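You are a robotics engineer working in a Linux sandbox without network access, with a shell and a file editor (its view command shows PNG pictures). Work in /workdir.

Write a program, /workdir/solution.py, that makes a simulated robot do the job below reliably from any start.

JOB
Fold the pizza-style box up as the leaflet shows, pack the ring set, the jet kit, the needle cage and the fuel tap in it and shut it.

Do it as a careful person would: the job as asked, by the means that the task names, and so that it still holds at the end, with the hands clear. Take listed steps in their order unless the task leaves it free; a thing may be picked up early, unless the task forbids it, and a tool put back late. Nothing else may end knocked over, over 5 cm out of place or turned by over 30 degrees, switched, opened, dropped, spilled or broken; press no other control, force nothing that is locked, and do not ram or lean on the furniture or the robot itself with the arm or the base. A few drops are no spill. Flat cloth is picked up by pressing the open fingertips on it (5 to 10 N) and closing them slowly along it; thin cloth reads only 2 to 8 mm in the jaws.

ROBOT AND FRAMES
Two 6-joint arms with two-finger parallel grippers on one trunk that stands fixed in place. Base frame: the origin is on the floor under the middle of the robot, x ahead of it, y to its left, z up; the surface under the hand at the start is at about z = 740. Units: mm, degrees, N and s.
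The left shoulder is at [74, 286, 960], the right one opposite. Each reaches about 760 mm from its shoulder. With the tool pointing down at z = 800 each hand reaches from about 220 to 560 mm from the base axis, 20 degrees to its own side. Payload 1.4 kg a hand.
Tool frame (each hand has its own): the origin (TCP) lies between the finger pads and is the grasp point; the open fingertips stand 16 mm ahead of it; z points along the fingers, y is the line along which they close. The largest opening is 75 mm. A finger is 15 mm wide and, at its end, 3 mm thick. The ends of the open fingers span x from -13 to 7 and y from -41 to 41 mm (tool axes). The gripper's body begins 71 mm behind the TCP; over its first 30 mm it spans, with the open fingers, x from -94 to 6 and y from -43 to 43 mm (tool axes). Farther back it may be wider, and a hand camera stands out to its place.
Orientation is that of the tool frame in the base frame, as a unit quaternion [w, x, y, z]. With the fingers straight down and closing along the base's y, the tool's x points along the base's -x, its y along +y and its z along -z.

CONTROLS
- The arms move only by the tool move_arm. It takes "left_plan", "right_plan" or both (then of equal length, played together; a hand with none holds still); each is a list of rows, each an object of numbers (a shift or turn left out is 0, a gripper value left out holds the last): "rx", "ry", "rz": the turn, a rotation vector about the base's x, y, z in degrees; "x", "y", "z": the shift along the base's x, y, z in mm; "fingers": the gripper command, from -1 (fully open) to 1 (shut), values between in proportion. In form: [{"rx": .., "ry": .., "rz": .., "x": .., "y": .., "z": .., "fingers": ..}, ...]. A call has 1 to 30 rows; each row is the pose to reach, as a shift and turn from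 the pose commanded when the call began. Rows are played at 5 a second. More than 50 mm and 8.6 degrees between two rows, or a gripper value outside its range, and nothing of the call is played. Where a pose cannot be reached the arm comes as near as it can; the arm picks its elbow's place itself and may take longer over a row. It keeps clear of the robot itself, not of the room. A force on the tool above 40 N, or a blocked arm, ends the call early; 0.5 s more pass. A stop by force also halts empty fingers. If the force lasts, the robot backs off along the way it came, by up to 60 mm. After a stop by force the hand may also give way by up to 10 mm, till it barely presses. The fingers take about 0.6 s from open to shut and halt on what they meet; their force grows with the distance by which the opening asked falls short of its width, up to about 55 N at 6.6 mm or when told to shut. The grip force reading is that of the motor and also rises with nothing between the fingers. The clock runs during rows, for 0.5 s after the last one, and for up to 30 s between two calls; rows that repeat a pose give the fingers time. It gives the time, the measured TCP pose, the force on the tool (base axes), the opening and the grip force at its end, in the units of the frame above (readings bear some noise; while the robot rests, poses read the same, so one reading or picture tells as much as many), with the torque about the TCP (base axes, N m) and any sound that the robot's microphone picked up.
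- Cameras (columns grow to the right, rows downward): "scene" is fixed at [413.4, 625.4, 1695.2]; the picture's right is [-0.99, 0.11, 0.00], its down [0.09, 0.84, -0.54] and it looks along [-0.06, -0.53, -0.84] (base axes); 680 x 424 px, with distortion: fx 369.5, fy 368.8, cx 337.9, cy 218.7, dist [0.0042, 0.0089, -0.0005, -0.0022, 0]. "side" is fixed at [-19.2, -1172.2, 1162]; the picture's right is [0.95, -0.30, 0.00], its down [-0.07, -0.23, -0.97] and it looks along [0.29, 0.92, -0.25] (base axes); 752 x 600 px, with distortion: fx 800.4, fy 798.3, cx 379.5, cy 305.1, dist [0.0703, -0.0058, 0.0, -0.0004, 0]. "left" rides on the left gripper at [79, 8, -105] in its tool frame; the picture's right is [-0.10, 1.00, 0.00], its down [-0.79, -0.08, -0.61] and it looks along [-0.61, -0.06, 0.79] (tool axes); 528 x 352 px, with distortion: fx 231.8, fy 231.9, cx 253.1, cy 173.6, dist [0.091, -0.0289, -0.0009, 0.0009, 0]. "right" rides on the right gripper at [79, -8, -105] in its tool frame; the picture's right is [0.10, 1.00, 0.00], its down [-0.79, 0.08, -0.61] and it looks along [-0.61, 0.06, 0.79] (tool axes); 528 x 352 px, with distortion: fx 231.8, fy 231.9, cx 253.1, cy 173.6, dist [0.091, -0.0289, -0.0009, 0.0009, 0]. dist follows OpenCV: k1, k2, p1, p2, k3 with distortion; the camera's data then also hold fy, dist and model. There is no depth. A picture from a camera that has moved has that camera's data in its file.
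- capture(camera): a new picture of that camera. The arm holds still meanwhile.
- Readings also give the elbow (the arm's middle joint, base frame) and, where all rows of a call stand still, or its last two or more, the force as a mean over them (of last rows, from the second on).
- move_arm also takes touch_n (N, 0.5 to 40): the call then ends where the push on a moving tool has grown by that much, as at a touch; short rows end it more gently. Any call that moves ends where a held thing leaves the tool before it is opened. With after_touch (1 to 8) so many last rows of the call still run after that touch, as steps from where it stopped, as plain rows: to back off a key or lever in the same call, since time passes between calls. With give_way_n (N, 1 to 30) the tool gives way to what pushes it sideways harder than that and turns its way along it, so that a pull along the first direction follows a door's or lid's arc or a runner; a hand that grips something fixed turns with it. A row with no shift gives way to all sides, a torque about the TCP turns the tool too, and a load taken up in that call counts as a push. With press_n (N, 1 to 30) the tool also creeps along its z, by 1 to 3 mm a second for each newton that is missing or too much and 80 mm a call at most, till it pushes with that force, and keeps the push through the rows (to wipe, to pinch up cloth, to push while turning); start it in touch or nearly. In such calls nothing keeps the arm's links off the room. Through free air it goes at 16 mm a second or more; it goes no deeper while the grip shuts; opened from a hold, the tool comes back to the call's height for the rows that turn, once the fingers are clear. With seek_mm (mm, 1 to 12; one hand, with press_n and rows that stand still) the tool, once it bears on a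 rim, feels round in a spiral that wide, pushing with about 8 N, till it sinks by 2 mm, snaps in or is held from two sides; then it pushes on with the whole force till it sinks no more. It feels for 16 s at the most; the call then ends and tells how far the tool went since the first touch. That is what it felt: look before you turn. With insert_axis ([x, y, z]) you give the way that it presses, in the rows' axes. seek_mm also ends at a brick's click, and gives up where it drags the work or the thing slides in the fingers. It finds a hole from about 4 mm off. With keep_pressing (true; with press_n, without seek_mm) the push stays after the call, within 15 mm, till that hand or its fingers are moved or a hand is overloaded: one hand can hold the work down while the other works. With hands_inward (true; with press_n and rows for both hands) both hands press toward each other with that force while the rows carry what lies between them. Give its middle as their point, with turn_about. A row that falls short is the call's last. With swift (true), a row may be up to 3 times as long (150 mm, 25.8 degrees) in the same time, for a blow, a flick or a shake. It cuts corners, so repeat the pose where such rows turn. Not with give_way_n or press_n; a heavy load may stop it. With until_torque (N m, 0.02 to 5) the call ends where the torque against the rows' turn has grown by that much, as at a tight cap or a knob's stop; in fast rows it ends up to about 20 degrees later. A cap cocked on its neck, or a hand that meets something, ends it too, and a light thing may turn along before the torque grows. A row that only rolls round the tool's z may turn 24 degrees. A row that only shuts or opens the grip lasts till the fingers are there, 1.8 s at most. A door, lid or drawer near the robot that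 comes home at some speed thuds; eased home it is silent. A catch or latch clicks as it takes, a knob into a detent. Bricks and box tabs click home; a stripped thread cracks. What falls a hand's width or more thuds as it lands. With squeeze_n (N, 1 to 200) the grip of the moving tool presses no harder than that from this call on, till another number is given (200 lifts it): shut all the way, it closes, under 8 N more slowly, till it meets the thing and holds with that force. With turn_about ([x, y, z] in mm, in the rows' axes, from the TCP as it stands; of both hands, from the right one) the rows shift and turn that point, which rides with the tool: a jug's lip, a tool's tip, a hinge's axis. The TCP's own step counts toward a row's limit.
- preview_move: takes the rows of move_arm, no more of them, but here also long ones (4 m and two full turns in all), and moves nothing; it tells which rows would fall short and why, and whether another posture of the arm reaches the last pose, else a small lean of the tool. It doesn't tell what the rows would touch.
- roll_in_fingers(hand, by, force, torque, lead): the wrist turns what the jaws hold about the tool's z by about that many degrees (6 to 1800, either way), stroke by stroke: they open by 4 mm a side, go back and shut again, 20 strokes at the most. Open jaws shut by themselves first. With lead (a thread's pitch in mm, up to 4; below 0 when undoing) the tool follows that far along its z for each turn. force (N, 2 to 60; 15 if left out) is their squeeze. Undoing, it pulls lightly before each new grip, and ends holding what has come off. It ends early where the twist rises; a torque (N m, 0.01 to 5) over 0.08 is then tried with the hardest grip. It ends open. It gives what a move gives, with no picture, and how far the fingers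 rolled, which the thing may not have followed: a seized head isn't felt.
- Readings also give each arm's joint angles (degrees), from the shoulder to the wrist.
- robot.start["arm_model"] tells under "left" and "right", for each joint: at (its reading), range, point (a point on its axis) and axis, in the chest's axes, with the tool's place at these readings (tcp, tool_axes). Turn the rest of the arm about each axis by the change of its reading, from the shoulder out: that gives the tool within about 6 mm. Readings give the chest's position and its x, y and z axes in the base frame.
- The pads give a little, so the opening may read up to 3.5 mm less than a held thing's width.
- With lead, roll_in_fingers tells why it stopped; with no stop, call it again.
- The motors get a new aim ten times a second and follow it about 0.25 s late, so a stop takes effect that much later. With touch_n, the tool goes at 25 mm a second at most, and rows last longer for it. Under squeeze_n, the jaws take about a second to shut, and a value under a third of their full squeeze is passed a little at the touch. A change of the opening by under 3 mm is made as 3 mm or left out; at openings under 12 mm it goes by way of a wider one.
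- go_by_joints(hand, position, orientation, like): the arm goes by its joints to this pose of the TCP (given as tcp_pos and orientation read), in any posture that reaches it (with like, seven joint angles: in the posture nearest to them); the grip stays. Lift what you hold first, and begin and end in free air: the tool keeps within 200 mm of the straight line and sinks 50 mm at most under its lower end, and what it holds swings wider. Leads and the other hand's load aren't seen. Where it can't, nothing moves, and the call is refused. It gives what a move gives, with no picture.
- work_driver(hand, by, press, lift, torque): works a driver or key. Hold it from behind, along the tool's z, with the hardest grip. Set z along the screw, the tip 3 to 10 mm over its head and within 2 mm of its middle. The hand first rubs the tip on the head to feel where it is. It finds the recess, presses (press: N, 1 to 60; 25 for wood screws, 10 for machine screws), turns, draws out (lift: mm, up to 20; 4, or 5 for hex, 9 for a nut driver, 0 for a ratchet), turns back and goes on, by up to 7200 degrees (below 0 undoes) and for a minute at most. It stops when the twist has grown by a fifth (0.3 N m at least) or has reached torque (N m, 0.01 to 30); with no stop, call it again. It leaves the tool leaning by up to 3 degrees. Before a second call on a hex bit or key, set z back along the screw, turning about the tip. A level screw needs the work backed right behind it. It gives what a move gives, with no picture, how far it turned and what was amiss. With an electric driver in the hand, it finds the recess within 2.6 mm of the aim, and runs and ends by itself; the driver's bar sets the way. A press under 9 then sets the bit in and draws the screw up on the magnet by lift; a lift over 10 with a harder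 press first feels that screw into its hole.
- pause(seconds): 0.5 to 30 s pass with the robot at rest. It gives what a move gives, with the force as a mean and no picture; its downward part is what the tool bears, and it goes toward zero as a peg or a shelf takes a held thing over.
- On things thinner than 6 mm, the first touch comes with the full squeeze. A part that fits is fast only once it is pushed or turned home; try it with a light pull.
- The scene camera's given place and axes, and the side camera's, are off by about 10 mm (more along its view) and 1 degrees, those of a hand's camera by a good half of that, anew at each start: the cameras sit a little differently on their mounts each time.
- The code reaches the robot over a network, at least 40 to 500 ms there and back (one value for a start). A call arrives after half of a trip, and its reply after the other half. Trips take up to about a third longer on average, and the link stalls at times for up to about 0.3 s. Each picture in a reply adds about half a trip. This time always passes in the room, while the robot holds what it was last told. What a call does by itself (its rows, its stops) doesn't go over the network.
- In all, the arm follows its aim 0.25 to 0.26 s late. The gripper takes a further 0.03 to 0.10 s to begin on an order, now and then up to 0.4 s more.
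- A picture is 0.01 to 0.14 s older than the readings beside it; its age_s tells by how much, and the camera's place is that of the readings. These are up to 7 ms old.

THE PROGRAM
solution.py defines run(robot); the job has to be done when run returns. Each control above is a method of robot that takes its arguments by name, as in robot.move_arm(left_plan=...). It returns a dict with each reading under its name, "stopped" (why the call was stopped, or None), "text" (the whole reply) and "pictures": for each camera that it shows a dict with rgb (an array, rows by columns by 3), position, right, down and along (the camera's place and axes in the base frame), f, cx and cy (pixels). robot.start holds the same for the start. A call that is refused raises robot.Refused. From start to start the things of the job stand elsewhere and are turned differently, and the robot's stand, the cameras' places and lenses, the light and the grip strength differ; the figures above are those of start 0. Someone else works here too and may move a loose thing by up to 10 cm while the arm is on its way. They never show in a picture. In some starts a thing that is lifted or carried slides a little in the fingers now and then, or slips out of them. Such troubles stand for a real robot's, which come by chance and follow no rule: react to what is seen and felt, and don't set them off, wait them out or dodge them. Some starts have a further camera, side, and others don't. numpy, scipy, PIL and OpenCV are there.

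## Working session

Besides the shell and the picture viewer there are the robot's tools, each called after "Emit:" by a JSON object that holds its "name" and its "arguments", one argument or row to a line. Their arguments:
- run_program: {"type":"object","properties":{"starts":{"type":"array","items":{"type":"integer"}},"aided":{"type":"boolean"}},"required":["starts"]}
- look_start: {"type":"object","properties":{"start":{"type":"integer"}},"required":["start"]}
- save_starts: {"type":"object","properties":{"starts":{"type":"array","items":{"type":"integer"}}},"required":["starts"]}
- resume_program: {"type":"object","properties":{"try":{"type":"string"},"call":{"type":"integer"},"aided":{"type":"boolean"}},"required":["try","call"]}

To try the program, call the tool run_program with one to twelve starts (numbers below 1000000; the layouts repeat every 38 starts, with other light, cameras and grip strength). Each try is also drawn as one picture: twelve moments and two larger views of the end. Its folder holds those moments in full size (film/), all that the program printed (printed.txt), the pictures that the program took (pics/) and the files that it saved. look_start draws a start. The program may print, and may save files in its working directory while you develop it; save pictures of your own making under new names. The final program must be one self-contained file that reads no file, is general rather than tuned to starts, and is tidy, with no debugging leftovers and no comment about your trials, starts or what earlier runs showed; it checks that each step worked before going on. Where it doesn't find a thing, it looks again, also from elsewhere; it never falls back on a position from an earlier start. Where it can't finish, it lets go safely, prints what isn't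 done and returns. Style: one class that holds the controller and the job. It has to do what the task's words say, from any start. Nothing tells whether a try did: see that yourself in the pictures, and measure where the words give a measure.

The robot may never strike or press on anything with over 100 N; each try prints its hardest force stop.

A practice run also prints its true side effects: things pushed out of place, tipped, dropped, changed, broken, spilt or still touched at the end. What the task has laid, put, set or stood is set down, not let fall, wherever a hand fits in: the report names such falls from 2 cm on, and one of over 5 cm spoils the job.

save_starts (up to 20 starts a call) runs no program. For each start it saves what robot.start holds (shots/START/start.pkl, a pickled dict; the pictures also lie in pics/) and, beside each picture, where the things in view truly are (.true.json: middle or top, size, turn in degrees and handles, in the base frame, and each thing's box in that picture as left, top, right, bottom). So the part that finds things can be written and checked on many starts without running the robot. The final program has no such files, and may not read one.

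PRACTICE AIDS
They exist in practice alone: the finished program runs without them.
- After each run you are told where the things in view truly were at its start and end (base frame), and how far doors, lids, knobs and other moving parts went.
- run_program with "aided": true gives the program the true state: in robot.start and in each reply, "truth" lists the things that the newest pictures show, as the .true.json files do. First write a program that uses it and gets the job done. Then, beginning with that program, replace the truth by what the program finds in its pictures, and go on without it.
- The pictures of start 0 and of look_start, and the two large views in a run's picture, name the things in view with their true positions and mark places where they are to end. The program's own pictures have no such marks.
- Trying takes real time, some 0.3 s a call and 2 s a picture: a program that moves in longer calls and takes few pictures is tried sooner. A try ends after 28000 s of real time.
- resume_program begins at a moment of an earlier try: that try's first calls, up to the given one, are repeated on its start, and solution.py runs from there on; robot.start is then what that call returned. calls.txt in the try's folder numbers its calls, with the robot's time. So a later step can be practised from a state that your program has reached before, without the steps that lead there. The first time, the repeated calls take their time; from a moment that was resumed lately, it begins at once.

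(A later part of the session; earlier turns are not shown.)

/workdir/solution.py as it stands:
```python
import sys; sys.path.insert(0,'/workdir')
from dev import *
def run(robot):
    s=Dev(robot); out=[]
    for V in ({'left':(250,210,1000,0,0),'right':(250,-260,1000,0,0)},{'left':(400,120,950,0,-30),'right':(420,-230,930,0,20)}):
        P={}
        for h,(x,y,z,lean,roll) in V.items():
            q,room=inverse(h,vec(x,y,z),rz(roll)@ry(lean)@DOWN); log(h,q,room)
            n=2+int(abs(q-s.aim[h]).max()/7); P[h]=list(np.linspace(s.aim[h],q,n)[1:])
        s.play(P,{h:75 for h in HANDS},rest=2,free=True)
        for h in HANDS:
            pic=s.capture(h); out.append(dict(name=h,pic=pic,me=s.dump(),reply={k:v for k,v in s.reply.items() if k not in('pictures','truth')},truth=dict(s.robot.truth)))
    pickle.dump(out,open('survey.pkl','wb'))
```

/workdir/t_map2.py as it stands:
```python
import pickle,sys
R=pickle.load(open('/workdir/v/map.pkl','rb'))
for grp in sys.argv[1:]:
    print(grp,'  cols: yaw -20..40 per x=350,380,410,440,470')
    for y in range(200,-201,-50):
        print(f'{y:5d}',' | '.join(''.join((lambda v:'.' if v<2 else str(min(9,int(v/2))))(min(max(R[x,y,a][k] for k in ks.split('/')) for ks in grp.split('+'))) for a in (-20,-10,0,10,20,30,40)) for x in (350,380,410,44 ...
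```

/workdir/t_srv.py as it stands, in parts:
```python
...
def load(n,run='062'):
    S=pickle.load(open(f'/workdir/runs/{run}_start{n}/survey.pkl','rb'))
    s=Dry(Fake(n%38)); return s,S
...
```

View /workdir/v/env.png

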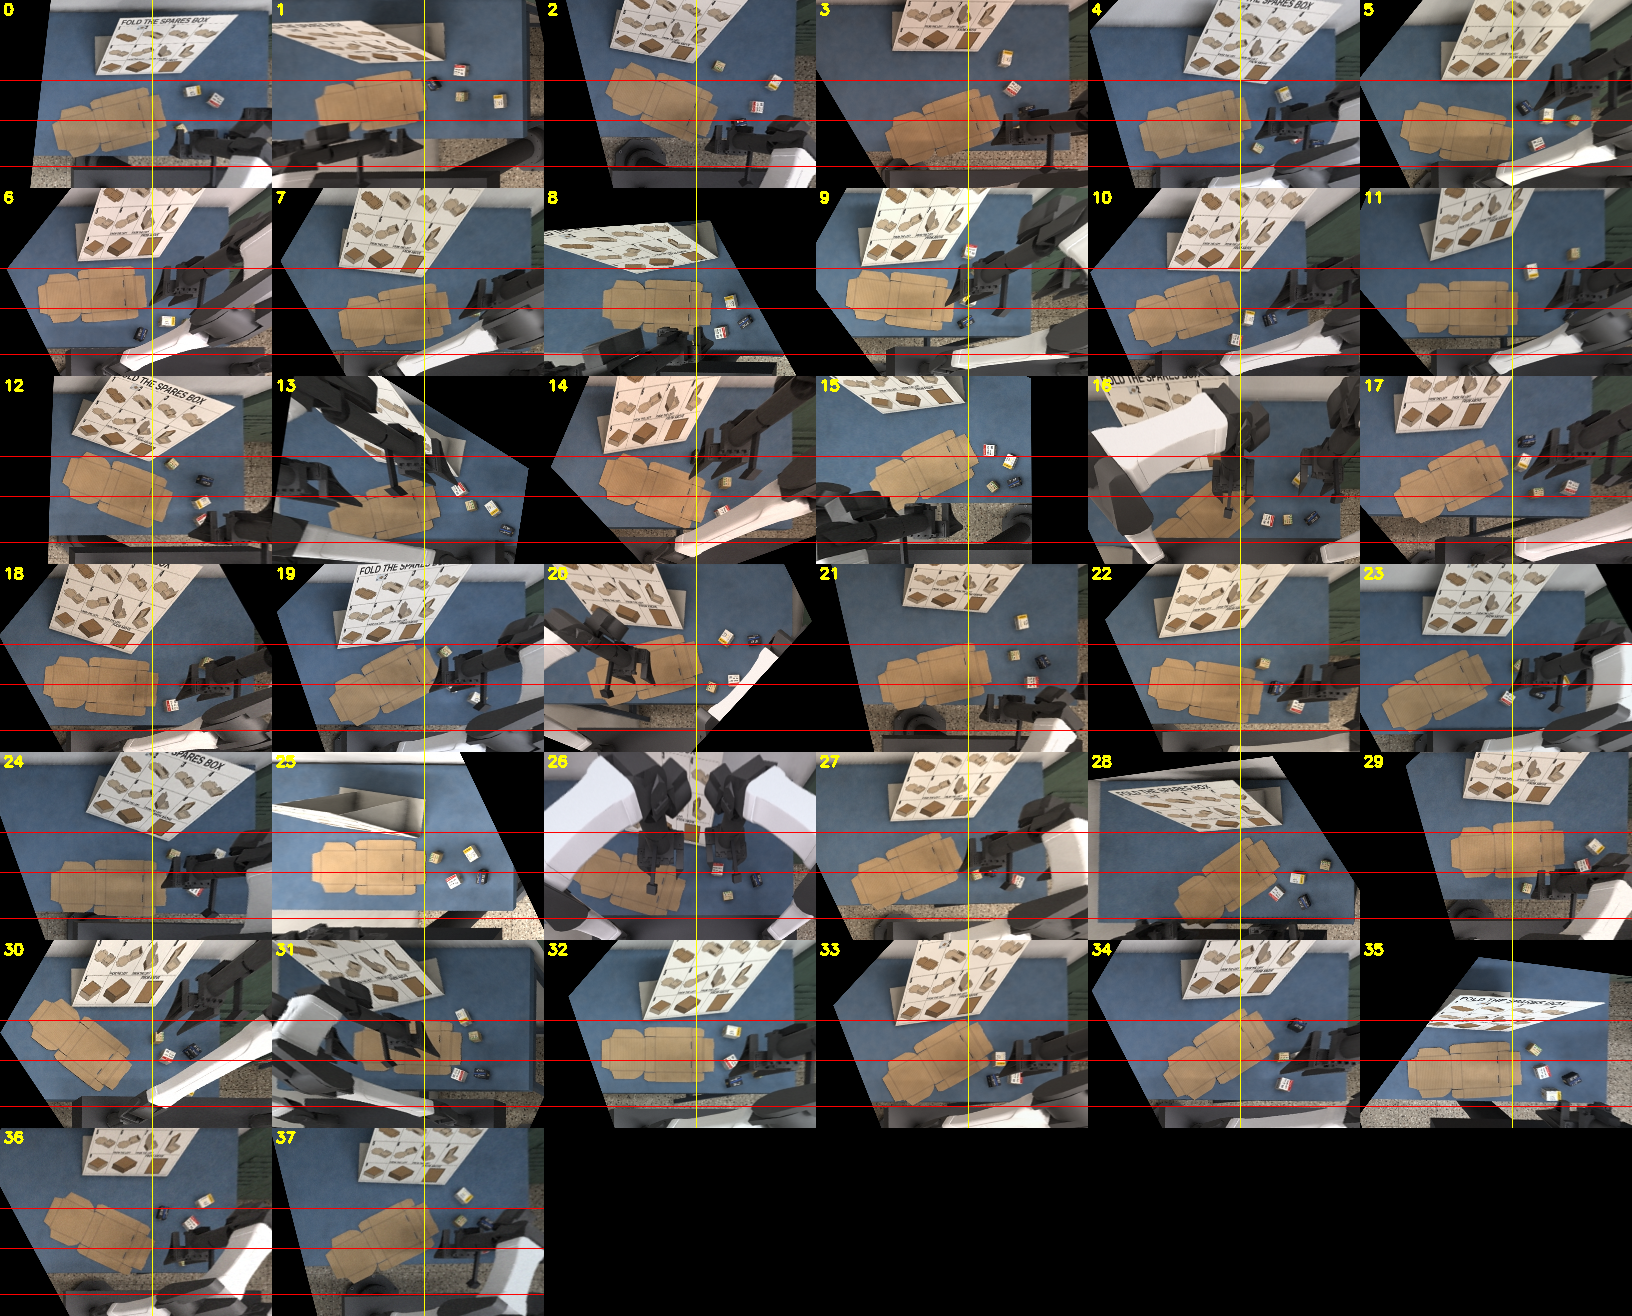

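```bash
cd /workdir && cat > /tmp/pl.py <<'E'
import json,glob,numpy as np
for n in range(38):
    T={}
    for f in glob.glob(f'shots/{n}/pics/*.true.json'):
        for t in json.load(open(f))['things']: T[t['name']]=t
    b=T['pizza-style box']; s=f"{n:2d} box {b['centre'][0]:.0f} {b['centre'][1]:.0f} {b['yaw']:.0f} |"
    for k in('fuel tap','jet kit','needle cage','ring set'):
        if k in T:
            c=T[k]['centre']; d=np.hypot(c[0]-60,c[1]+300); rel=(T[k]['yaw']-np.degrees(np.arctan2(c[1]+300,c[0]-60))+90)%180-90
            s+=f" {c[0]:.0f},{c[1]:.0f} d{d:.0f} r{rel:.0f} |"
        else: s+=' ? |'
    print(s)
E
python3 /tmp/pl.py; python3 t_map2.py LS RS WT+FW+roll+LFEr+RFEr LBEl+RBEl FL+LW+RW raise+push+tuck
```

```text
 0 box 382 156 14 | 522,-169 d480 r84 | 285,-356 d232 r9 | 336,-114 d333 r-3 | 478,-282 d418 r54 |
 1 box 498 191 9 | 492,-397 d443 r17 | 582,-59 d575 r8 | 517,-203 d467 r-16 | 649,-201 d597 r73 |
 2 box 451 95 -21 | 577,-380 d523 r-20 | 373,-216 d324 r87 | 653,-106 d624 r48 | 455,-300 d395 r-6 |
 3 box 387 59 18 | 695,-167 d649 r-23 | 442,-275 d383 r-83 | 357,-241 d303 r-69 | 549,-201 d499 r42 |
 4 box 392 143 14 | 525,-219 d472 r13 | 278,-382 d233 r-73 | 257,-86 d291 r13 | 315,-281 d256 r-60 |
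 5 box 305 200 -12 | 399,-158 d368 r-29 | 442,-54 d454 r3 | 375,-289 d315 r-31 | 261,-111 d276 r68 |
 6 box 468 191 4 | 322,-103 d328 r50 | 260,30 d386 r-84 | 309,-208 d265 r-39 | 291,-304 d231 r-42 |
 7 box 380 66 10 | 463,-367 d409 r88 | 302,-273 d244 r-84 | 389,-245 d334 r71 | 274,-379 d228 r27 |
 8 box 395 116 -2 | 428,-189 d384 r-2 | 330,-260 d273 r-64 | 209,-1 d334 r73 | 276,-140 d269 r-27 |
 9 box 423 249 -7 | 427,-9 d468 r32 | 315,2 d395 r68 | 575,-56 d570 r22 | 669,-13 d673 r53 |
10 box 413 180 17 | 352,-63 d376 r-50 | 347,-179 d311 r-8 | 428,-259 d370 r53 | 240,0 d350 r-72 |
11 box 389 179 -1 | 559,-74 d548 r-15 | 338,-272 d279 r-48 | 643,-282 d583 r-1 | 436,-311 d376 r65 |
12 box 408 90 -20 | 369,-255 d312 r-69 | 475,-277 d416 r66 | 561,-107 d537 r24 | 275,-259 d219 r-71 |
13 box 330 135 14 | 335,-348 d279 r46 | 225,-418 d203 r-79 | 349,-238 d296 r4 | 429,-180 d388 r16 |
14 box 413 124 -19 | 597,-176 d551 r34 | 599,-5 d614 r-37 | 470,-144 d439 r-25 | 322,-136 d309 r-5 |
15 box 545 153 25 | 559,-221 d505 r-34 | 454,-241 d398 r-82 | 433,-134 d408 r15 | 615,-118 d584 r-22 |
16 box 309 118 40 | 474,-296 d414 r-40 | 284,-355 d231 r-39 | 275,-236 d224 r-13 | 272,-141 d265 r-49 |
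17 box 491 259 25 | 551,-5 d573 r-54 | 654,-24 d655 r68 | 405,-73 d413 r64 | 432,-230 d379 r59 |
18 box 388 170 -5 | 385,-175 d348 r33 | 458,-331 d399 r89 | 497,-252 d440 r-27 | 293,-86 d316 r-34 |
19 box 433 132 27 | 326,-245 d272 r51 | 422,-251 d365 r75 | 558,-88 d541 r19 | 395,-134 d374 r26 |
20 box 479 153 15 | 618,-175 d572 r-47 | 610,-311 d550 r-81 | 376,-103 d372 r-52 | 410,-213 d361 r79 |
21 box 453 88 12 | 711,-259 d652 r7 | 517,-365 d462 r36 | 547,-222 d493 r-2 | 415,-310 d355 r4 |
22 box 352 84 -9 | 364,-267 d306 r66 | 369,-171 d335 r-41 | 487,-108 d468 r51 | 278,-266 d221 r59 |
23 box 394 290 26 | 398,-252 d341 r-70 | 348,-144 d328 r41 | 485,-44 d496 r-74 | 323,13 d409 r5 |
24 box 320 168 -1 | 471,-254 d414 r-31 | 442,-137 d415 r-40 | 480,-52 d488 r37 | 318,-157 d295 r-62 |
25 box 414 176 0 | 489,-255 d431 r27 | 374,-304 d314 r-8 | 468,-80 d464 r-46 | 355,-169 d323 r-85 |
26 box 336 251 -16 | 542,-192 d494 r76 | 360,-309 d300 r18 | 279,-165 d257 r67 | 412,-114 d398 r55 |
27 box 443 231 21 | 527,-161 d487 r28 | 413,-109 d401 r-43 | 390,-30 d426 r-23 | 357,-229 d305 r-36 |
28 box 395 23 34 | 383,-278 d324 r78 | 265,-308 d205 r26 | 445,-413 d401 r-86 | 308,-173 d279 r20 |
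29 box 494 -43 3 | 502,-378 d449 r57 | 313,-286 d253 r77 | 304,-51 d349 r-61 | 413,-322 d354 r21 |
30 box 430 302 -38 | 252,-172 d231 r-56 | 441,-193 d396 r28 | 506,-18 d528 r-31 | 414,-66 d424 r32 |
31 box 459 40 -1 | 606,-178 d559 r12 | 325,-270 d267 r76 | 510,-236 d455 r-88 | 318,-157 d295 r-50 |
32 box 439 99 -1 | 545,-175 d501 r66 | 302,-185 d268 r78 | 348,-308 d288 r-56 | 398,-167 d363 r11 |
33 box 430 81 29 | 405,-142 d379 r-25 | 303,-118 d304 r-26 | 373,-310 d313 r-6 | 313,-223 d264 r-22 |
34 box 460 61 33 | 413,-259 d355 r-78 | 561,-240 d505 r55 | 406,-170 d370 r71 | 275,-185 d244 r-45 |
35 box 356 168 4 | 249,-165 d232 r56 | 325,-262 d268 r-71 | 466,-78 d463 r23 | 359,-121 d348 r-13 |
36 box 416 170 -25 | 599,-275 d540 r-64 | 544,-69 d536 r-42 | 309,-179 d277 r-11 | 491,-210 d440 r30 |
37 box 446 150 25 | 626,-174 d580 r31 | 490,-278 d431 r50 | 504,-154 d467 r-62 | 378,-273 d319 r-76 |
LS   cols: yaw -20..40 per x=350,380,410,440,470
  200 9939999 | 9999999 | 9999999 | 9999999 | 6589999
  150 9939999 | 9999999 | 9999999 | 6999999 | 3689999
  100 9939999 | 9999999 | 9999999 | 7899999 | 4589999
   50 9939999 | 9999999 | 9999999 | 9899999 | 7459999
    0 9939999 | 9999999 | 9999999 | 9989999 | 9848999
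  -50 9939999 | 9999999 | 9999999 | 9998999 | 9954799
 -100 9939999 | 9999999 | 9999999 | 9998799 | 9985478
 -150 9939999 | 9999999 | 9999999 | 9999689 | 9986368
 -200 9939999 | 9999999 | 9999999 | 9999999 | 9985689
RS   cols: yaw -20..40 per x=350,380,410,440,470
  200 9999999 | 9999999 | 9999999 | 6689999 | 2137999
  150 9999999 | 9999999 | 8999999 | 4589999 | ..38999
  100 9999999 | 9999999 | 6899999 | 2489999 | ..36899
   50 9999999 | 9999999 | 9789999 | 6278999 | 1.33799
    0 9999999 | 9999999 | 9969999 | 9656999 | 5.1.589
  -50 9999999 | 9999999 | 9987999 | 9872699 | 733.169
 -100 9999999 | 9999999 | 9998699 | 9984269 | 863..26
 -150 9999999 | 9999999 | 9999889 | 9985447 | 983...3
 -200 9999999 | 9999999 | 9999999 | 9986689 | 9731248
WT+FW+roll+LFEr+RFEr   cols: yaw -20..40 per x=350,380,410,440,470
  200 ....... | ....... | ....... | ....... | .......
  150 ....... | ....... | ....... | ....... | .......
  100 ....... | ....... | ....... | ....... | .......
   50 ...44.. | ...3... | ....... | ....... | .......
    0 ..19752 | ..2741. | ..33... | ..2.... | .......
  -50 ..79987 | ..89752 | ..863.. | .151... | .2.....
 -100 ..99996 | .699972 | .79753. | .764... | .52....
 -150 ..99972 | .99996. | 599973. | 59753.. | 563....
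 -200 ..6894. | .99971. | 79996.. | 99864.. | 964....
LBEl+RBEl   cols: yaw -20..40 per x=350,380,410,440,470
  200 999.... | 79993.. | 799992. | 468993. | ..4792.
  150 999.... | 9999... | 79995.. | 36995.. | ..565..
  100 999.... | 9996... | 6997... | .577... | ..25...
   50 997.... | 898.... | 478.... | .241... | ...2...
    0 891.... | 572.... | .33.... | ....... | .......
  -50 44..... | .2..... | ....... | ....... | .......
 -100 ....... | ....... | ....... | ....... | .......
 -150 ....... | ....... | ....... | ....... | .......
 -200 ....... | ....... | ....... | ....... | .......
FL+LW+RW   cols: yaw -20..40 per x=350,380,410,440,470
  200 9996... | 9999... | 699993. | 4799999 | 1369999
  150 999.... | 9999... | 899993. | 5799999 | .269999
  100 999.... | 9999... | 799993. | 3699999 | ..59999
   50 999.... | 9999... | 589993. | .489999 | ..59999
    0 999.... | 6999... | 269993. | .299999 | ..59999
  -50 799.... | 4999... | .69993. | .199999 | ..69999
 -100 599.... | .998... | .59993. | ..99997 | ..69998
 -150 399.... | .898... | .39993. | ..89977 | ..59996
 -200 789.... | 3698... | .28963. | ..59876 | ..48998
raise+push+tuck   cols: yaw -20..40 per x=350,380,410,440,470
  200 ..534.. | ..794.. | ..784.. | ..65... | ..3....
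  150 .694... | .594... | .499... | .199... | ..95...
  100 595.... | 299.... | .994... | .799... | .4992..
   50 992.... | 899.... | 5994... | .994... | .994...
    0 992.... | 995.... | 996.... | 596.... | .86....
  -50 97..... | 98..... | 97..... | 75..... | 52.....
 -100 81..... | 61..... | 4...... | 1...... | .......
 -150 1...... | ....... | ....... | ....... | .......
 -200 ....... | ....... | ....... | ....... | .......
```

```bash
cd /workdir && for r in 040 043 044 045 051 053 054 058 059; do echo "== $r"; cat runs/${r}_start7/solution.py | tail -n +3 | cut -c1-220; done; echo; tail -42 runs/044_start7/log.txt | cut -c1-200; tail -48 runs/051_start7/log.txt | cut -c1-200
```

```text
== 040
def run(robot):
    s=Dev(robot); s.restore('034_start7/dragged')
    s.slide(vec(385,-100,12)); s.mark('slid')
    s.iron('right side'); s.iron('left side'); s.mark('ironed')
    s.slide(vec(385,-100,12))
    s.turn_ear('right front ear',goes=1); s.mark('rfe'); s.turn_ear('left front ear',goes=1); s.mark('ears')
== 043
def run(robot):
    s=Dev(robot); s.restore('033_start7/top')
    s.roll_front(); s.mark('front')
== 044
def run(robot):
    s=Dev(robot); s.restore('033_start7/top')
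    s.roll_front(); s.mark('front')
== 045
def run(robot):
    s=Dev(robot); s.restore('044_start7/front')
    s.usetruth(); s.roll_front(); s.mark('front')
== 051
def run(robot):
    s=Dev(robot); s.relook('049_start7/look145'); s.reply=robot.start; s.robot.n=159; s.resume(*HANDS); s.usetruth()
    hand='right'; HEEL=vec(-94,0,-62)
    def fine():
        t=s.tang(); a,b,c=t['front wall'],t['wall top'],t['inner wall']
        log('   ',a,b,c,t['left side'],'tab',49*vec(cos(a),sin(a))+6.8*vec(cos(a+b),sin(a+b))+48.4*vec(cos(a+b+c),sin(a+b+c))+(0,1.5),s.width(hand))
    end=s.fork(1,24,60,-11,16,0,15)[0]
    s.follow(hand,[end]*6,15,[np.r_[-UP*f,HEEL] for f in (0,4,10,15,20,24)]); fine()
    s.follow(hand,[end]*3,None,np.r_[-UP*28,HEEL]); fine()
    s.follow(hand,[end]*3,8); fine()
    for tilt in (-3,-6,-9):
        s.follow(hand,[s.fork(1,24,60,-9,16,tilt,10)[0]]*2); fine()
    s.follow(hand,[s.fork(1,24,60,-9,16,-3,10)[0]]*4,4); fine()
    s.snap(hand)
    s.follow(hand,[end]*4,11); fine()
    s.follow(hand,[end]*4,30,[np.r_[-UP*g,HEEL] for g in (20,20,10,0)],squeeze_n=200); fine()
    p,R=s.fork(1,10,60,-11,20,0,15)[0]
    s.follow(hand,[(p+UP*z,R) for z in (20,50,70)],30,np.zeros(6),free=True)
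    s.snap(hand); s.mark('front')
== 053
def run(robot):
    s=Dev(robot); s.restore('051_start7/front'); s.usetruth()
    s.let_go(); s.park('right')
    for n in ('left back ear','right back ear'):
        s.turn_ear(n)
    s.mark('back')
    for n,g in (('left lid wing',86),('right lid wing',86),('lid flap',80)):
        try: s.fold_flat(n,g,6)
        except Unfinished as e: log('FAIL',e)
    s.mark('wings')
== 054
def run(robot):
    s=Dev(robot); s.restore('053_start7/wings'); s.usetruth()
    for n,g in (('left lid wing',90),('right lid wing',90)):
        try: s.fold_flat(n,g,3)
        except Unfinished as e: log('FAIL',e)
    s.slide(vec(400,30,8))
    s.mark('wings')
    s.raise_lid()
    s.mark('raised')
== 058
def run(robot):
    s=Dev(robot); s.restore('054_start7/wings'); s.aid and s.usetruth()
    s.slide(vec(390,-80,22))
    for n in ('left back ear','right back ear'):
        s.turn_ear(n,86,100,3)
    s.slide(vec(395,30,5))
    s.mark('ears')
    s.raise_lid()
    s.mark('raised')
    s.shut()
== 059
def run(robot):
    s=Dev(robot); s.restore('058_start7/raised'); s.aid and s.usetruth()
    s.stand_lid()
    s.mark('stood')
    s.shut()

start 09:43:04
strokes [0, 9]
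choose reach the front wall with both hands 9 37.8 right [1. 115. 19.] 74 3
105 317s travel l:[0 114 36] e[-0.3 -0.6 0.5] a[-1 0 0] F[-4 4 1] w0/39 D5 | 404 -13 11 RS=76
106 320s team l:[-3 117 17] e[-3.7 2 -1.9] a[0 0 0] F[3 0 18] w0/40 D44 | 404 -13 11
right (1, 0, 0)
107 323s travel r:[-4 -220 33] e[-4.7 -3.1 -4.8] a[0 0 0] F[0 2 2] w0/44 D6 | 404 -13 11
108 look right 99/198 d [1.4 0. 3.1] boxerr [-0. -0. -0.5] | 404 -13 11
109 325s roll_front r:[-4 -194 16] e[-4.7 2.1 -3.3] a[0 1 0] F[8 -5 -4] w0/44 D17 | 404 -13 11 WT=15
110 327s roll_front r:[4 -170 77] e[-0.1 -3.8 -4.1] a[-1 0 0] F[8 -7 -2] w0/45 D21 | 404 -13 11 t3 LS=77 FW=17 WT=32 IW=16 BW=3
111 328s roll_front r:[0 -136 81] e[-1.3 0 -3.7] a[0 0 0] F[7 -5 -2] w45/0 D11 | 404 -13 11 t3 FW=59 WT=30
112 330s roll_front r:[0 -102 79] e[-1.8 2.6 -3.1] a[1 0 0] F[9 -2 -1] w48/0 D5 | 404 -13 11 LFE=88 FW=85 BW=0
113 331s roll_front r:[1 -95 76] e[-1.5 3.9 1.1] a[1 0 0] F[-2 -1 0] w48/0 D11 | 404 -13 11 LFE=96 RFE=98 FW=91
114 332s roll_front r:[1 -93 71] e[-1.5 2.1 6.2] a[2 1 -1] F[2 -3 8] w48/2 D29 | 404 -13 11 RFE=99 IW=22
115 334s roll_front r:[1 -86 65] e[-1.1 4.1 7.7] a[3 0 0] F[-2 -3 8] w46/1 D29 | 404 -13 11 LS=78 LFE=107 RFE=108 FW=94 WT=45
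116 335s roll_front r:[1 -84 65] e[-1 5.2 10 ] a[3 1 -1] F[-5 -3 8] w43/2 D28 | 404 -13 11 WT=47 IW=26
117 336s roll_front r:[1 -82 64] e[-0.7 6.4 11.4] a[5 1 -1] F[-3 -4 13] w39/2 D32 | 404 -13 11 LS=80 LFE=110 RFE=110 WT=49 IW=30
118 337s roll_front r:[1 -80 62] e[-0.8 8.9 15.6] a[5 1 -1] F[4 -3 15] w36/2 D49 | 404 -13 11 IW=35
119 338s roll_front r:[1 -79 62] e[-0.4 11.1 20.6] a[5 1 0] F[-5 -4 17] w33/7 D50 | 404 -13 11 LS=83 WT=47 IW=45
120 340s roll_front r:[1 -80 63] e[-0.2 13.8 25.9] a[5 0 0] F[-6 -2 19] w28/12 D54 | 404 -13 11 LFE=108 FW=92 WT=41 IW=55
121 341s roll_front r:[1 -80 67] e[0.1 13.9 31.8] a[4 0 0] F[-6 -1 20] w18/8 D58 | 404 -13 11 LFE=104 WT=39 IW=59
122 342s roll_front r:[1 -83 67] e[-0.2 14.6 33.9] a[4 0 0] F[2 2 26] w9/6 D69 | 405 -13 11 LFE=106 WT=50 IW=46
123 344s roll_front r:[2 -80 69] e[0.9 6.9 26 ] a[2 -1 0] F[-3 -2 21] w0/45 D58 | 405 -13 11 LS=84 LFE=108 WT=57 IW=35
125 346s roll_front r:[0 -91 111] e[-0.6 -3.4 -2.1] a[0 -1 0] F[0 0 -3] w30/0 D18 | 405 -13 11 LS=79 LFE=86 RFE=92 FW=52 WT=30 IW=30
MARK front call 126 09:43:57
start 10:15:42
145 look right 117/212 d [0.7 1.2 -1.3] boxerr [-0. 0. -0.6] | 406 -13 12 LS=88 RS=88 LFE=90 FW=89 WT=56 IW=111
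160 404s run r:[-62 -86 27] e[-4.4 1.8 -6.8] a[0 1 0] F[6 4 27] w16/3 D79 | 405 -14 11 WT=75 IW=95
89.0 75.2 95.1 88.3 tab [-14.7 4.8] 15.6
161 406s run r:[-64 -87 24] e[-6.7 1 -10.2] a[0 1 0] F[-4 0 28] w16/4 D81 | 405 -14 11
89.0 75.3 94.9 88.3 tab [-14.8 4.8] 15.6
162 408s run r:[-64 -88 24] e[-6.5 0.4 -10 ] a[0 1 1] F[2 3 28] w12/28 D81 | 405 -13 11 WT=71 IW=104
89.4 70.8 103.7 88.2 tab [-11. 4.7] 12.2
163 409s run r:[-64 -86 25] e[-6.5 0.5 -9.9] a[0 1 0] F[-6 -1 28] w12/28 D81 | 406 -13 11 LFE=91 WT=69 IW=106
90.5 69.0 105.9 88.2 tab [-10.7 4.6] 11.9
164 411s run r:[-64 -86 26] e[-6.5 0 -8.8] a[1 2 0] F[-7 -4 30] w12/28 D82 | 406 -13 11
90.6 68.9 107.0 88.2 tab [-9.8 4.6] 11.9
165 412s run r:[-64 -86 26] e[-6.3 -1 -8.6] a[2 2 0] F[-7 -4 29] w12/27 D82 | 406 -13 11 t1 IW=108
90.6 69.0 108.2 88.3 tab [-8.7 4.5] 11.9
166 414s run r:[-64 -87 24] e[-6 -0.5 -10.5] a[1 1 1] F[13 5 29] w9/34 D87 | 406 -13 11 WT=72
90.2 71.7 108.5 88.4 tab [-6.3 4.2] 9.2
168 416s run r:[-64 -88 21] e[-6.7 0.5 -13.3] a[-1 1 1] F[1 2 31] w11/1 D85 | 405 -13 11 LS=89 RS=89 LFE=90 WT=90 IW=89 ['heard: click, click']
89.5 90.5 89.2 89.2 tab [-7. 2.1] 11.2
169 418s run r:[-59 -91 35] e[-1.6 -2.6 1 ] a[0 1 -1] F[-1 0 -3] w30/0 D17 | 405 -13 11
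89.4 90.5 88.6 89.3 tab [-7.6 2.1] 30.3
170 420s run r:[-60 -88 108] e[1.1 0 -0.1] a[0 -1 0] F[0 -1 -4] w30/0 D13 | 405 -13 11
MARK front call 171 10:16:31
```

```bash
cd /workdir && for r in 046 047 048 049 050; do echo "== $r"; cat runs/${r}_start7/solution.py | tail -n +3 | cut -c1-220; grep -v "^start" runs/${r}_start7/log.txt | tail -24 | sed 's/ | 40[0-9] -1[0-9] 1[0-9]//' | cut -c1-150; done; grep -n "fold_flat\|look" runs/053_start7/log.txt | sed -n 8,40p | cut -c1-170
```

```text
== 046
def run(robot):
    s=Dev(robot); s.restore('045_start7/front')
    s.usetruth(); s.roll_front(); s.mark('front')
149 383s roll_front r:[1 -95 62] e[-4.6 -2 -6.7] a[-1 1 0] F[1 -1 -2] w44/0 D13 LFE=100 RFE=96 FW=72
150 384s roll_front r:[0 -87 63] e[-4.8 -4.4 -4.9] a[-1 1 0] F[1 -2 -1] w41/2 D11 LS=82 LFE=111 RFE=106 FW=80
151 386s roll_front r:[-1 -82 61] e[-1.2 2 13.7] a[2 1 0] F[-5 -4 23] w27/7 D69 LS=89 LFE=123 RFE=120 FW=92
152 388s roll_front r:[-1 -81 65] e[-1.6 6 22.2] a[4 1 0] F[-1 0 22] w18/22 D55 LS=91 LFE=119 RFE=115 WT=15 IW=93
153 389s roll_front r:[1 -91 66] e[-0.1 16.2 22.5] a[4 0 0] F[5 3 14] w16/12 D41 LFE=108 RFE=102 FW=85 WT=24
16.3
155 397s roll_front r:[-1 -91 63] e[-1.6 10.8 23.5] a[4 0 0] F[1 -1 25] w16/12 D68 LFE=106 RFE=100 WT=26
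156 398s roll_front r:[-4 -93 57] e[-4.2 8.7 20.8] a[4 1 0] F[-1 0 33] w16/12 D91
157 400s roll_front r:[0 -90 67] e[0.6 -1.1 0.5] a[0 0 0] F[0 0 7] w16/12 D0 ['stopped in row 3 (right hand): the arm was blocked (hand on something o
158 401s roll_front r:[0 -90 68] e[-0.1 0.3 0.9] a[0 0 0] F[-2 0 4] w16/12 D3
159 402s roll_front r:[0 -92 65] e[-0.6 15.4 21.6] a[4 0 0] F[-1 2 17] w16/12 D40 LFE=104 WT=27
16.3
161 409s roll_front r:[-1 -91 62] e[-1.5 10.5 22.6] a[4 0 0] F[-1 -1 29] w16/11 D68 RFE=97 FW=83
162 411s roll_front r:[0 -91 67] e[0.6 -1.1 0.5] a[0 0 0] F[-1 -1 6] w16/11 D0 LFE=103 ['stopped in row 3 (right hand): the arm was blocked (hand on s
163 413s roll_front r:[0 -91 66] e[0.6 -1.1 0.5] a[0 0 0] F[0 0 8] w16/11 D0 WT=29 ['stopped in row 5 (right hand): the arm was blocked (hand on somet
164 414s roll_front r:[0 -90 67] e[0.3 0.7 1.7] a[0 0 0] F[-2 -1 4] w16/11 D2
165 415s roll_front r:[0 -92 65] e[-0.6 15 21.1] a[4 0 0] F[-5 1 16] w16/11 D39 LFE=101 RFE=96
15.6
167 423s roll_front r:[0 -91 62] e[-1.2 10.2 22.6] a[3 0 0] F[-3 -2 28] w15/17 D68 WT=27 IW=97
168 424s roll_front r:[0 -91 67] e[-0.2 1.2 0.5] a[0 0 0] F[-1 1 6] w15/16 D0 LFE=99 ['stopped in row 3 (right hand): the arm was blocked (hand on som
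169 426s roll_front r:[0 -91 65] e[-0.2 1.2 0.5] a[0 0 0] F[1 0 7] w15/16 D0 RFE=94 IW=98 ['stopped in row 5 (right hand): the arm was blocked (hand o
170 428s roll_front r:[0 -90 68] e[0.2 0.4 2.4] a[0 0 0] F[-4 -2 4] w16/4 D2 LS=88 LFE=89 RFE=89 FW=82 WT=34 IW=93
172 431s roll_front r:[-2 -87 105] e[-2.4 -0.3 -8.3] a[-1 0 0] F[1 0 -4] w30/0 D16 LS=79 LFE=86 FW=53 WT=27 IW=65
MARK front call 173 09:52:59
== 047
def run(robot):
    s=Dev(robot); s.restore('045_start7/front')
    s.usetruth(); s.roll_front(); s.mark('front')
156 394s roll_front r:[1 -82 63] e[0.3 5.5 5.4] a[2 0 0] F[-2 0 1] w33/2 D12 LFE=121 RFE=115 FW=89 IW=71
157 396s roll_front r:[0 -81 57] e[-0.8 6.3 -1.3] a[2 0 0] F[5 2 21] w34/5 D65 LS=92 LFE=124 RFE=118 FW=91
158 398s roll_front r:[1 -86 64] e[0 1.2 6.3] a[1 0 0] F[-6 -1 2] w33/0 D7 LS=88 LFE=110 RFE=92 FW=83 WT=38 IW=72
159 400s roll_front r:[0 -87 55] e[-0.8 0.5 -2.7] a[0 0 0] F[0 0 21] w33/2 D70 LS=92 LFE=108 RFE=90 FW=84 WT=39 IW=78
160 402s roll_front r:[1 -85 62] e[0.1 1.7 4.2] a[0 0 0] F[-1 -1 -3] w33/1 D20 LS=89 LFE=100 RFE=88 FW=82 IW=77
161 404s roll_front r:[-3 -80 33] e[-4 3.3 -8.4] a[1 1 0] F[-7 -2 3] w28/0 D11 LS=87 LFE=89 FW=89 WT=51 IW=102
162 406s roll_front r:[-3 -85 30] e[-0.6 1 -0.5] a[0 0 0] F[-1 0 -1] w15/1 D0 WT=57 IW=114 ['stopped in row 3 (right hand): the held thing left the to
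163 408s roll_front r:[-2 -86 42] e[-2.4 2.4 -2 ] a[0 0 0] F[-1 2 -5] w15/1 D20 t3 BW=2
9.9
165 411s roll_front r:[-1 -90 27] e[-1.8 -1.5 -12.3] a[0 1 0] F[-4 0 7] w8/29 D24 RFE=90 FW=90 WT=60 IW=120 BW=-0
166 412s roll_front r:[-2 -89 25] e[-2.9 -0.8 -10.8] a[-1 1 0] F[3 0 15] w8/30 D42
167 414s roll_front r:[-5 -90 21] e[-2.6 -0.9 -3.7] a[0 0 0] F[-5 -1 -2] w15/1 D7 WT=56 IW=116
168 415s roll_front r:[-2 -90 43] e[-2.7 -1.8 -0.7] a[-1 2 0] F[-1 1 -5] w15/2 D19 t6 BW=2 LID=4
10.9
170 418s roll_front r:[-5 -93 25] e[-5.4 -5.1 -14.6] a[-1 1 0] F[1 0 2] w9/24 D14 t1 WT=60 IW=120 BW=1 LID=1
171 420s roll_front r:[-7 -94 18] e[-7.8 -5.7 -18 ] a[-2 2 0] F[-6 -2 11] w9/23 D33
172 421s roll_front r:[-6 -96 20] e[1.4 -1.6 2.3] a[0 0 0] F[-2 1 0] w15/2 D2 | 405 -22 11 WT=56 IW=116
173 422s roll_front r:[2 -91 45] e[0.8 -2.9 1.1] a[-1 0 0] F[0 0 -4] w15/2 D18 | 410 -20 12 t6 BW=2 LID=4
9.5
175 426s roll_front r:[-5 -94 20] e[-5.3 -5.4 -19.6] a[-2 1 -1] F[0 0 8] w9/16 D24 WT=60 IW=120 BW=0 LID=-0
176 427s roll_front r:[-6 -94 18] e[-6.2 -5.6 -17.6] a[-2 2 0] F[-2 -1 11] w9/16 D34
177 429s roll_front r:[-5 -97 19] e[0.8 -2.8 1.2] a[0 0 0] F[-3 -1 0] w15/0 D3 | 406 -22 11 WT=57 IW=116
179 431s roll_front r:[0 -86 109] e[-0.4 2.5 -0.4] a[0 0 0] F[-1 0 -4] w30/1 D17 | 410 -24 11 t12 RFE=88 FW=80 WT=37 IW=80 BW=2 LID=10
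MARK front call 180 09:58:34
== 048
def run(robot):
    s=Dev(robot); s.relook('047_start7/look145'); s.reply=robot.start; s.robot.n=162; s.resume(*HANDS); s.usetruth()
    hand='right'
    p,R=s.pose(hand); log(p,R)
    for lean in (-30,30):
        (p,R),tip=s.fork(1,lean,0,-11,26,0,15); log(lean,p+R@vec(-94,0,-71),s.solve(hand,p,R))
    lean=max((-30,30),key=lambda l:-(s.fork(1,l,0,-11,26,0,15)[0][1]@vec(-94,0,-71))[2])
    (p,R),tip=s.fork(1,lean,0,-11,26,0,15); along=(R@vec(-94,0,-71))[0]/2
    heel=vec(-94,0,-71)
    end=s.fork(1,lean,along,-12,26,0,17)[0]; log(end[0],end[0]+end[1]@heel,s.solve(hand,*end), gap_between(balls(hand,s.solve(hand,*end)[0]),balls('left',s.aim['left'])))
    s.follow('left',[s.pose('left')],load=np.r_[-UP*10,0,0,TIP])
    s.go(hand,*end,17,np.zeros(6),step=15,free=True)
    s.snap(hand,'scene')
    end=s.fork(1,lean,along,-9.3,20,0,12)[0]
    s.follow(hand,[end]*3,12,np.r_[-UP*4,heel])
    s.note(s.grip(hand,0,8))
    for f in (8,14,20,25):
        s.follow(hand,[end]*3,None,[np.r_[-UP*g,heel] for g in (f-4,f-2,f)])
    s.snap(hand)
    s.follow(hand,[end]*4,30,[np.r_[-UP*g,heel] for g in (20,20,10,0)],squeeze_n=200)
    s.follow(hand,[(end[0]+UP*z,end[1]) for z in (20,50,70)],30,np.zeros(6),free=True)
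    s.snap(hand); s.mark('front')
145 look right 106/173 d [-0.4 1.3 -1.3] boxerr [-0. 0. -0.3] LS=88 LFE=90 FW=90 WT=57 IW=114
[-2.8 -84.7 31.4] [[-1. 0. -0.] [0. 1. 0.] [0. 0. -1.]]
-30 [43. -88.1 153.1] (array([31.1, 27.5, 121.2, 0.6, 97.8, 17.8]), np.float64(42.287325356739665))
30 [121.1 -88.1 58.4] (array([24.4, 87.3, 16.6, 103. , 80.7, 11.9]), np.float64(-41.822705658031566))
[-54.3 -88.1 43.9] [62.6 -88.1 58.4] (array([26.2, 69.7, 52.3, 84.7, 79.9, 13.4]), np.float64(-0.2733365691487677)) 80.3784205099357
163 408s run l:[-4 117 18] e[0 0.3 -1 ] a[0 0 0] F[0 0 11] w0/40 D26
164 411s run r:[-40 -85 39] e[14.2 2.7 -5.3] a[1 -4 -1] F[12 3 -2] w17/2 D9 | 392 -16 6 WT=54 IW=115
167 414s run r:[-41 -87 43] e[13.3 1.3 4.7] a[0 -4 0] F[-6 -3 10] w12/6 D32 | 393 -15 6 WT=56 IW=120
11.9
169 416s run r:[-42 -86 41] e[12.2 2 3.2] a[0 -4 0] F[2 -1 15] w12/6 D50 | 393 -15 6
170 418s run r:[-43 -87 40] e[11.4 1.6 1.6] a[0 -3 -1] F[3 -1 22] w12/6 D68 | 393 -15 6
171 419s run r:[-45 -87 35] e[9.4 1.1 -2.9] a[0 -3 -1] F[12 1 27] w12/6 D83 | 393 -15 6
172 421s run r:[-40 -87 44] e[0.6 -0.9 0.5] a[0 0 0] F[-4 -2 6] w12/6 D0 | 393 -15 6 ['stopped in row 4 (right hand): the arm was blocked; the command
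174 424s run r:[-43 -84 46] e[11.2 3.9 8 ] a[2 -2 -1] F[-2 -4 11] w30/0 D23 | 393 -15 6 FW=88 WT=49 IW=101
175 425s run r:[-56 -87 102] e[-1.7 1.2 -6.1] a[-1 1 0] F[-2 -1 -3] w30/0 D14 | 380 -22 6 LS=79 LFE=86 RFE=88 FW=53 WT=35 IW=71
MARK front call 176 10:05:11
== 049
def run(robot):
    s=Dev(robot); s.restore('045_start7/front')
    s.usetruth(); s.roll_front(); s.mark('front')
145 look right 115/215 d [-2.9 2.1 -1.1] boxerr [0.1 -0. 0.1]
146 378s roll_front r:[-63 -134 57] e[-3.7 0.8 -4.2] a[0 0 0] F[1 -1 2] w55/0 D4
147 380s roll_front r:[-59 -116 64] e[-2.5 1.5 -3.8] a[0 0 0] F[7 -2 -3] w49/0 D6
148 381s roll_front r:[-59 -105 64] e[-2.4 -1.2 -6.9] a[0 0 0] F[6 -3 -2] w46/0 D6 FW=60 IW=66
149 382s roll_front r:[-60 -95 63] e[-2.7 -5.5 -6.8] a[-1 0 0] F[6 -3 0] w43/1 D6 LFE=92 FW=71
150 384s roll_front r:[-59 -87 62] e[-2.5 -6.3 -5.4] a[-2 0 0] F[-3 -3 -1] w43/2 D16 LFE=102 RFE=94 FW=79
151 386s roll_front r:[-60 -78 67] e[-0.3 7 27 ] a[3 0 0] F[-5 -4 19] w28/0 D41 LS=87 LFE=120 RFE=106 FW=92
152 387s roll_front r:[-60 -78 66] e[-0.3 7.4 26.4] a[3 0 0] F[1 -3 24] w28/0 D50
153 390s roll_front r:[-59 -95 63] e[-0.1 -6.5 -3 ] a[-2 0 0] F[0 -1 4] w33/0 D7 LS=82 LFE=94 RFE=90 FW=76 WT=37
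154 392s roll_front r:[-59 -77 65] e[-0.1 7.9 24.7] a[4 1 0] F[-4 -4 19] w28/1 D40 LS=88 LFE=113 RFE=109 FW=91 WT=34 IW=72
155 393s roll_front r:[-60 -77 63] e[-0.3 7.6 22.8] a[3 0 0] F[1 -1 24] w28/1 D52 WT=36
156 396s roll_front r:[-60 -96 61] e[-0.6 -7.5 -5.1] a[-2 0 0] F[1 -1 3] w32/1 D7 LS=84 LFE=87 RFE=87 FW=75 WT=38
157 398s roll_front r:[-61 -79 39] e[-2 5.9 -0.7] a[2 0 0] F[-6 -1 6] w26/2 D16 LS=86 LFE=89 RFE=89 FW=89 WT=49 IW=102
158 399s roll_front r:[-63 -81 28] e[-3.5 4.5 -12 ] a[1 1 0] F[-3 2 5] w26/1 D23 WT=53 IW=107
159 402s roll_front r:[-53 -85 40] e[-0.1 1 0.5] a[0 0 0] F[-1 0 1] w16/3 D0 LS=88 WT=56 IW=111 ['stopped in row 6 (right hand): the held thing left t
160 403s roll_front r:[-53 -87 39] e[3.4 0.9 6.5] a[0 -1 1] F[-10 -2 9] w12/4 D26 FW=90 WT=58 IW=116
8.5
162 406s roll_front r:[-53 -87 37] e[3.3 0.8 5.2] a[0 -1 1] F[6 3 16] w8/37 D45 WT=61 IW=118
163 408s roll_front r:[-55 -88 36] e[1.9 0.6 3.5] a[0 -1 1] F[-1 1 22] w8/37 D63
164 410s roll_front r:[-56 -88 34] e[0.9 0.4 1.4] a[0 0 0] F[5 2 27] w8/36 D81
165 411s roll_front r:[-57 -88 29] e[-0.7 0.1 -2.8] a[0 0 0] F[8 3 31] w8/36 D90
167 414s roll_front r:[0 -72 99] e[57.1 16.5 67.3] a[3 -12 1] F[4 0 -2] w30/0 D85 | 410 -9 21 LS=80 LFE=86 FW=53 WT=34 IW=70
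168 415s roll_front r:[0 -72 100] e[-0.6 1.1 -0.6] a[0 0 0] F[7 2 -1] w30/0 D0 | 410 -9 21 ['right hand out of reach, approached as far as the arm can
MARK front call 169 10:09:37
== 050
def run(robot):
    s=Dev(robot); s.relook('049_start7/look145'); s.reply=robot.start; s.robot.n=159; s.resume(*HANDS); s.usetruth()
    hand='right'; HEEL=vec(-94,0,-62)
    end=s.fork(1,24,60,-11,20,0,15)[0]
    s.follow(hand,[end]*3,15,[np.r_[-UP*f,HEEL] for f in (0,2,4)])
    for f in (8,14,20,24):
        s.follow(hand,[end]*3,None,[np.r_[-UP*g,HEEL] for g in (f-4,f-2,f)])
    s.snap(hand)
    s.follow(hand,[end]*3,11)
    s.follow(hand,[end]*3,8)
    s.snap(hand)
    s.follow(hand,[end]*4,30,[np.r_[-UP*g,HEEL] for g in (20,20,10,0)],squeeze_n=200)
    p,R=s.fork(1,10,60,-11,20,0,15)[0]
    s.follow(hand,[(p+UP*z,R) for z in (20,50,70)],30,np.zeros(6),free=True)
    s.snap(hand); s.mark('front')
145 look right 117/212 d [0.7 1.2 -1.3] boxerr [-0. 0. -0.6] LS=88 LFE=90 FW=89 WT=56 IW=111
160 404s run r:[-60 -86 36] e[-2.2 2.2 -2 ] a[0 0 -1] F[3 3 2] w15/1 D9
161 405s run r:[-60 -86 36] e[-2.7 1.8 -2.4] a[0 1 -1] F[-7 -1 11] w15/2 D30
162 407s run r:[-61 -87 35] e[-3.2 1.6 -3.7] a[0 1 -1] F[1 2 12] w15/2 D37 WT=58
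163 408s run r:[-61 -87 32] e[-3.7 1.3 -6.5] a[0 1 0] F[-5 1 19] w15/2 D57 WT=71 IW=100
164 410s run r:[-63 -87 30] e[-5.6 0.7 -8.3] a[0 1 0] F[-1 1 23] w15/2 D70 WT=75 IW=96
166 412s run r:[-63 -88 30] e[-5.6 0.3 -8.4] a[0 2 0] F[-3 1 23] w14/22 D69 IW=97
167 414s run r:[-63 -89 30] e[-5.8 -0.8 -8.2] a[0 1 1] F[0 2 25] w10/16 D69 WT=70 IW=109
169 416s run r:[-56 -89 41] e[1.5 -0.8 2.4] a[0 0 -1] F[0 1 -1] w30/0 D12 WT=62 IW=97
170 418s run r:[-60 -88 109] e[1.9 0.1 1.1] a[0 -1 0] F[0 -1 -4] w30/0 D13 | 405 -20 11 LS=79 LFE=86 RFE=88 FW=53 WT=41 IW=66
MARK front call 171 10:13:28
30:196 488s fold_flat l:[-86 236 58] e[-1.7 -0.9 0.3] a[0 0 0] F[3 -5 -2] w75/0 D4 | 438 -28 23
31:197 look left 67/112 d [-0.2 -0.7 0.2] boxerr [-0. -0. -0.2] | 438 -28 23
34:199 look left 60/95 d [-2.2 0.9 -0.6] boxerr [0.1 -0. -0.2] | 438 -28 23
35:200 495s fold_flat l:[-92 239 17] e[-1.8 1.6 -1 ] a[0 0 0] F[-4 3 19] w67/10 D20 | 438 -28 23
36:201 498s fold_flat l:[-58 240 24] e[8.1 2.5 -11.3] a[-1 -2 -2] F[-3 2 21] w28/0 D65 | 437 -29 23
37:202 502s fold_flat l:[-86 236 59] e[-1 -0.8 0.9] a[0 0 0] F[3 -5 -2] w75/0 D3 | 437 -30 23
38:203 look left 61/113 d [2.1 -1.7 0.2] boxerr [-0. -0. 0.1] | 437 -30 23
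41:205 look left 53/96 d [-0.7 1.1 -0.6] boxerr [0.1 0.1 0.1] | 437 -30 23
42:206 508s fold_flat l:[-92 238 17] e[-2.4 1 -1 ] a[0 1 0] F[-5 3 18] w67/12 D20 | 435 -30 23
43:207 512s fold_flat l:[-58 239 23] e[8.1 2 -11.7] a[-1 -2 -2] F[-4 2 20] w28/0 D64 | 434 -31 23
44:208 516s fold_flat l:[-85 236 58] e[-0.2 -1.6 0.9] a[0 0 0] F[3 -4 -1] w75/0 D2 | 434 -31 23
45:209 look left 72/112 d [1.6 1.5 0.7] boxerr [0. -0.1 0.2] | 434 -31 23
48:211 look left 51/97 d [0.5 0.5 -0.6] boxerr [-0.1 0.1 0.1] | 434 -31 23
49:212 522s fold_flat l:[-93 239 17] e[-2.8 1.4 -1.4] a[1 0 0] F[-5 3 17] w66/7 D19 | 432 -32 23
50:213 526s fold_flat l:[-58 240 22] e[8 2.5 -13.3] a[-1 -2 -3] F[-4 3 20] w23/0 D63 | 432 -33 24
51:214 529s fold_flat l:[-85 236 59] e[-0.4 -1.3 0.7] a[0 0 0] F[4 -5 -2] w75/0 D3 | 432 -33 24
52:215 look left 66/112 d [-0.5 -1.3 0.4] boxerr [0. 0. -0.3] | 432 -33 24
55:217 look left 65/98 d [-1.9 -0. -0.4] boxerr [0. 0.1 -0.2] | 432 -33 24
56:218 536s fold_flat l:[-92 238 17] e[-2 0.3 -0.9] a[0 0 0] F[-4 2 17] w66/8 D20 | 430 -34 24
57:219 539s fold_flat l:[-59 239 25] e[6.9 1.6 -9.8] a[-1 -2 -2] F[-4 2 20] w33/0 D65 | 430 -35 24 LW=7
58:220 543s fold_flat l:[-86 236 58] e[-1 -1.5 1 ] a[0 0 0] F[4 -5 -1] w75/0 D3 | 430 -35 24
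59:221 look left 65/110 d [0.3 -1.2 0.5] boxerr [0. -0. -0.1] | 430 -35 24
62:223 look left 62/96 d [-1.8 0.5 -0.7] boxerr [0.1 0.2 -0.1] | 430 -35 24
63:224 549s fold_flat l:[-93 238 17] e[-3.3 0.6 -1.3] a[0 0 0] F[-5 3 19] w66/10 D19 | 428 -35 24
64:225 553s fold_flat l:[-71 240 29] e[-5.3 3.1 -5.4] a[0 1 -1] F[-5 2 20] w45/4 D76 | 429 -36 23 LW=70
65:226 556s fold_flat l:[-84 236 60] e[-0.7 -0.8 -0.1] a[0 0 0] F[4 -5 -2] w74/0 D3 | 433 -37 22 LW=33
66:227 look left 53/88 d [0.6 -0.3 0.9] boxerr [0. -0. 0.1] | 433 -37 22
70:229 look left 49/93 d [-3. -1.4 -1.2] boxerr [0.1 0.1 -0.1] | 433 -37 22
71:230 564s fold_flat l:[91 270 17] e[0.7 2.7 -2.8] a[2 -1 0] F[2 -2 17] w64/0 D35 | 433 -37 22
72:231 568s fold_flat l:[52 272 14] e[-14.1 5.5 -22.7] a[-2 4 1] F[4 -1 13] w1/0 D72 | 432 -37 22
73:232 571s fold_flat l:[87 266 59] e[2.5 -0.6 0.4] a[0 -1 0] F[-6 4 1] w75/0 D4 | 432 -37 22
74:233 look left 63/111 d [-1.4 0.8 0.2] boxerr [-0.1 0. 0. ] | 432 -37 22
77:235 look left 45/92 d [3.3 -1.9 -0.4] boxerr [-0. 0.2 0.5] | 432 -37 22
```

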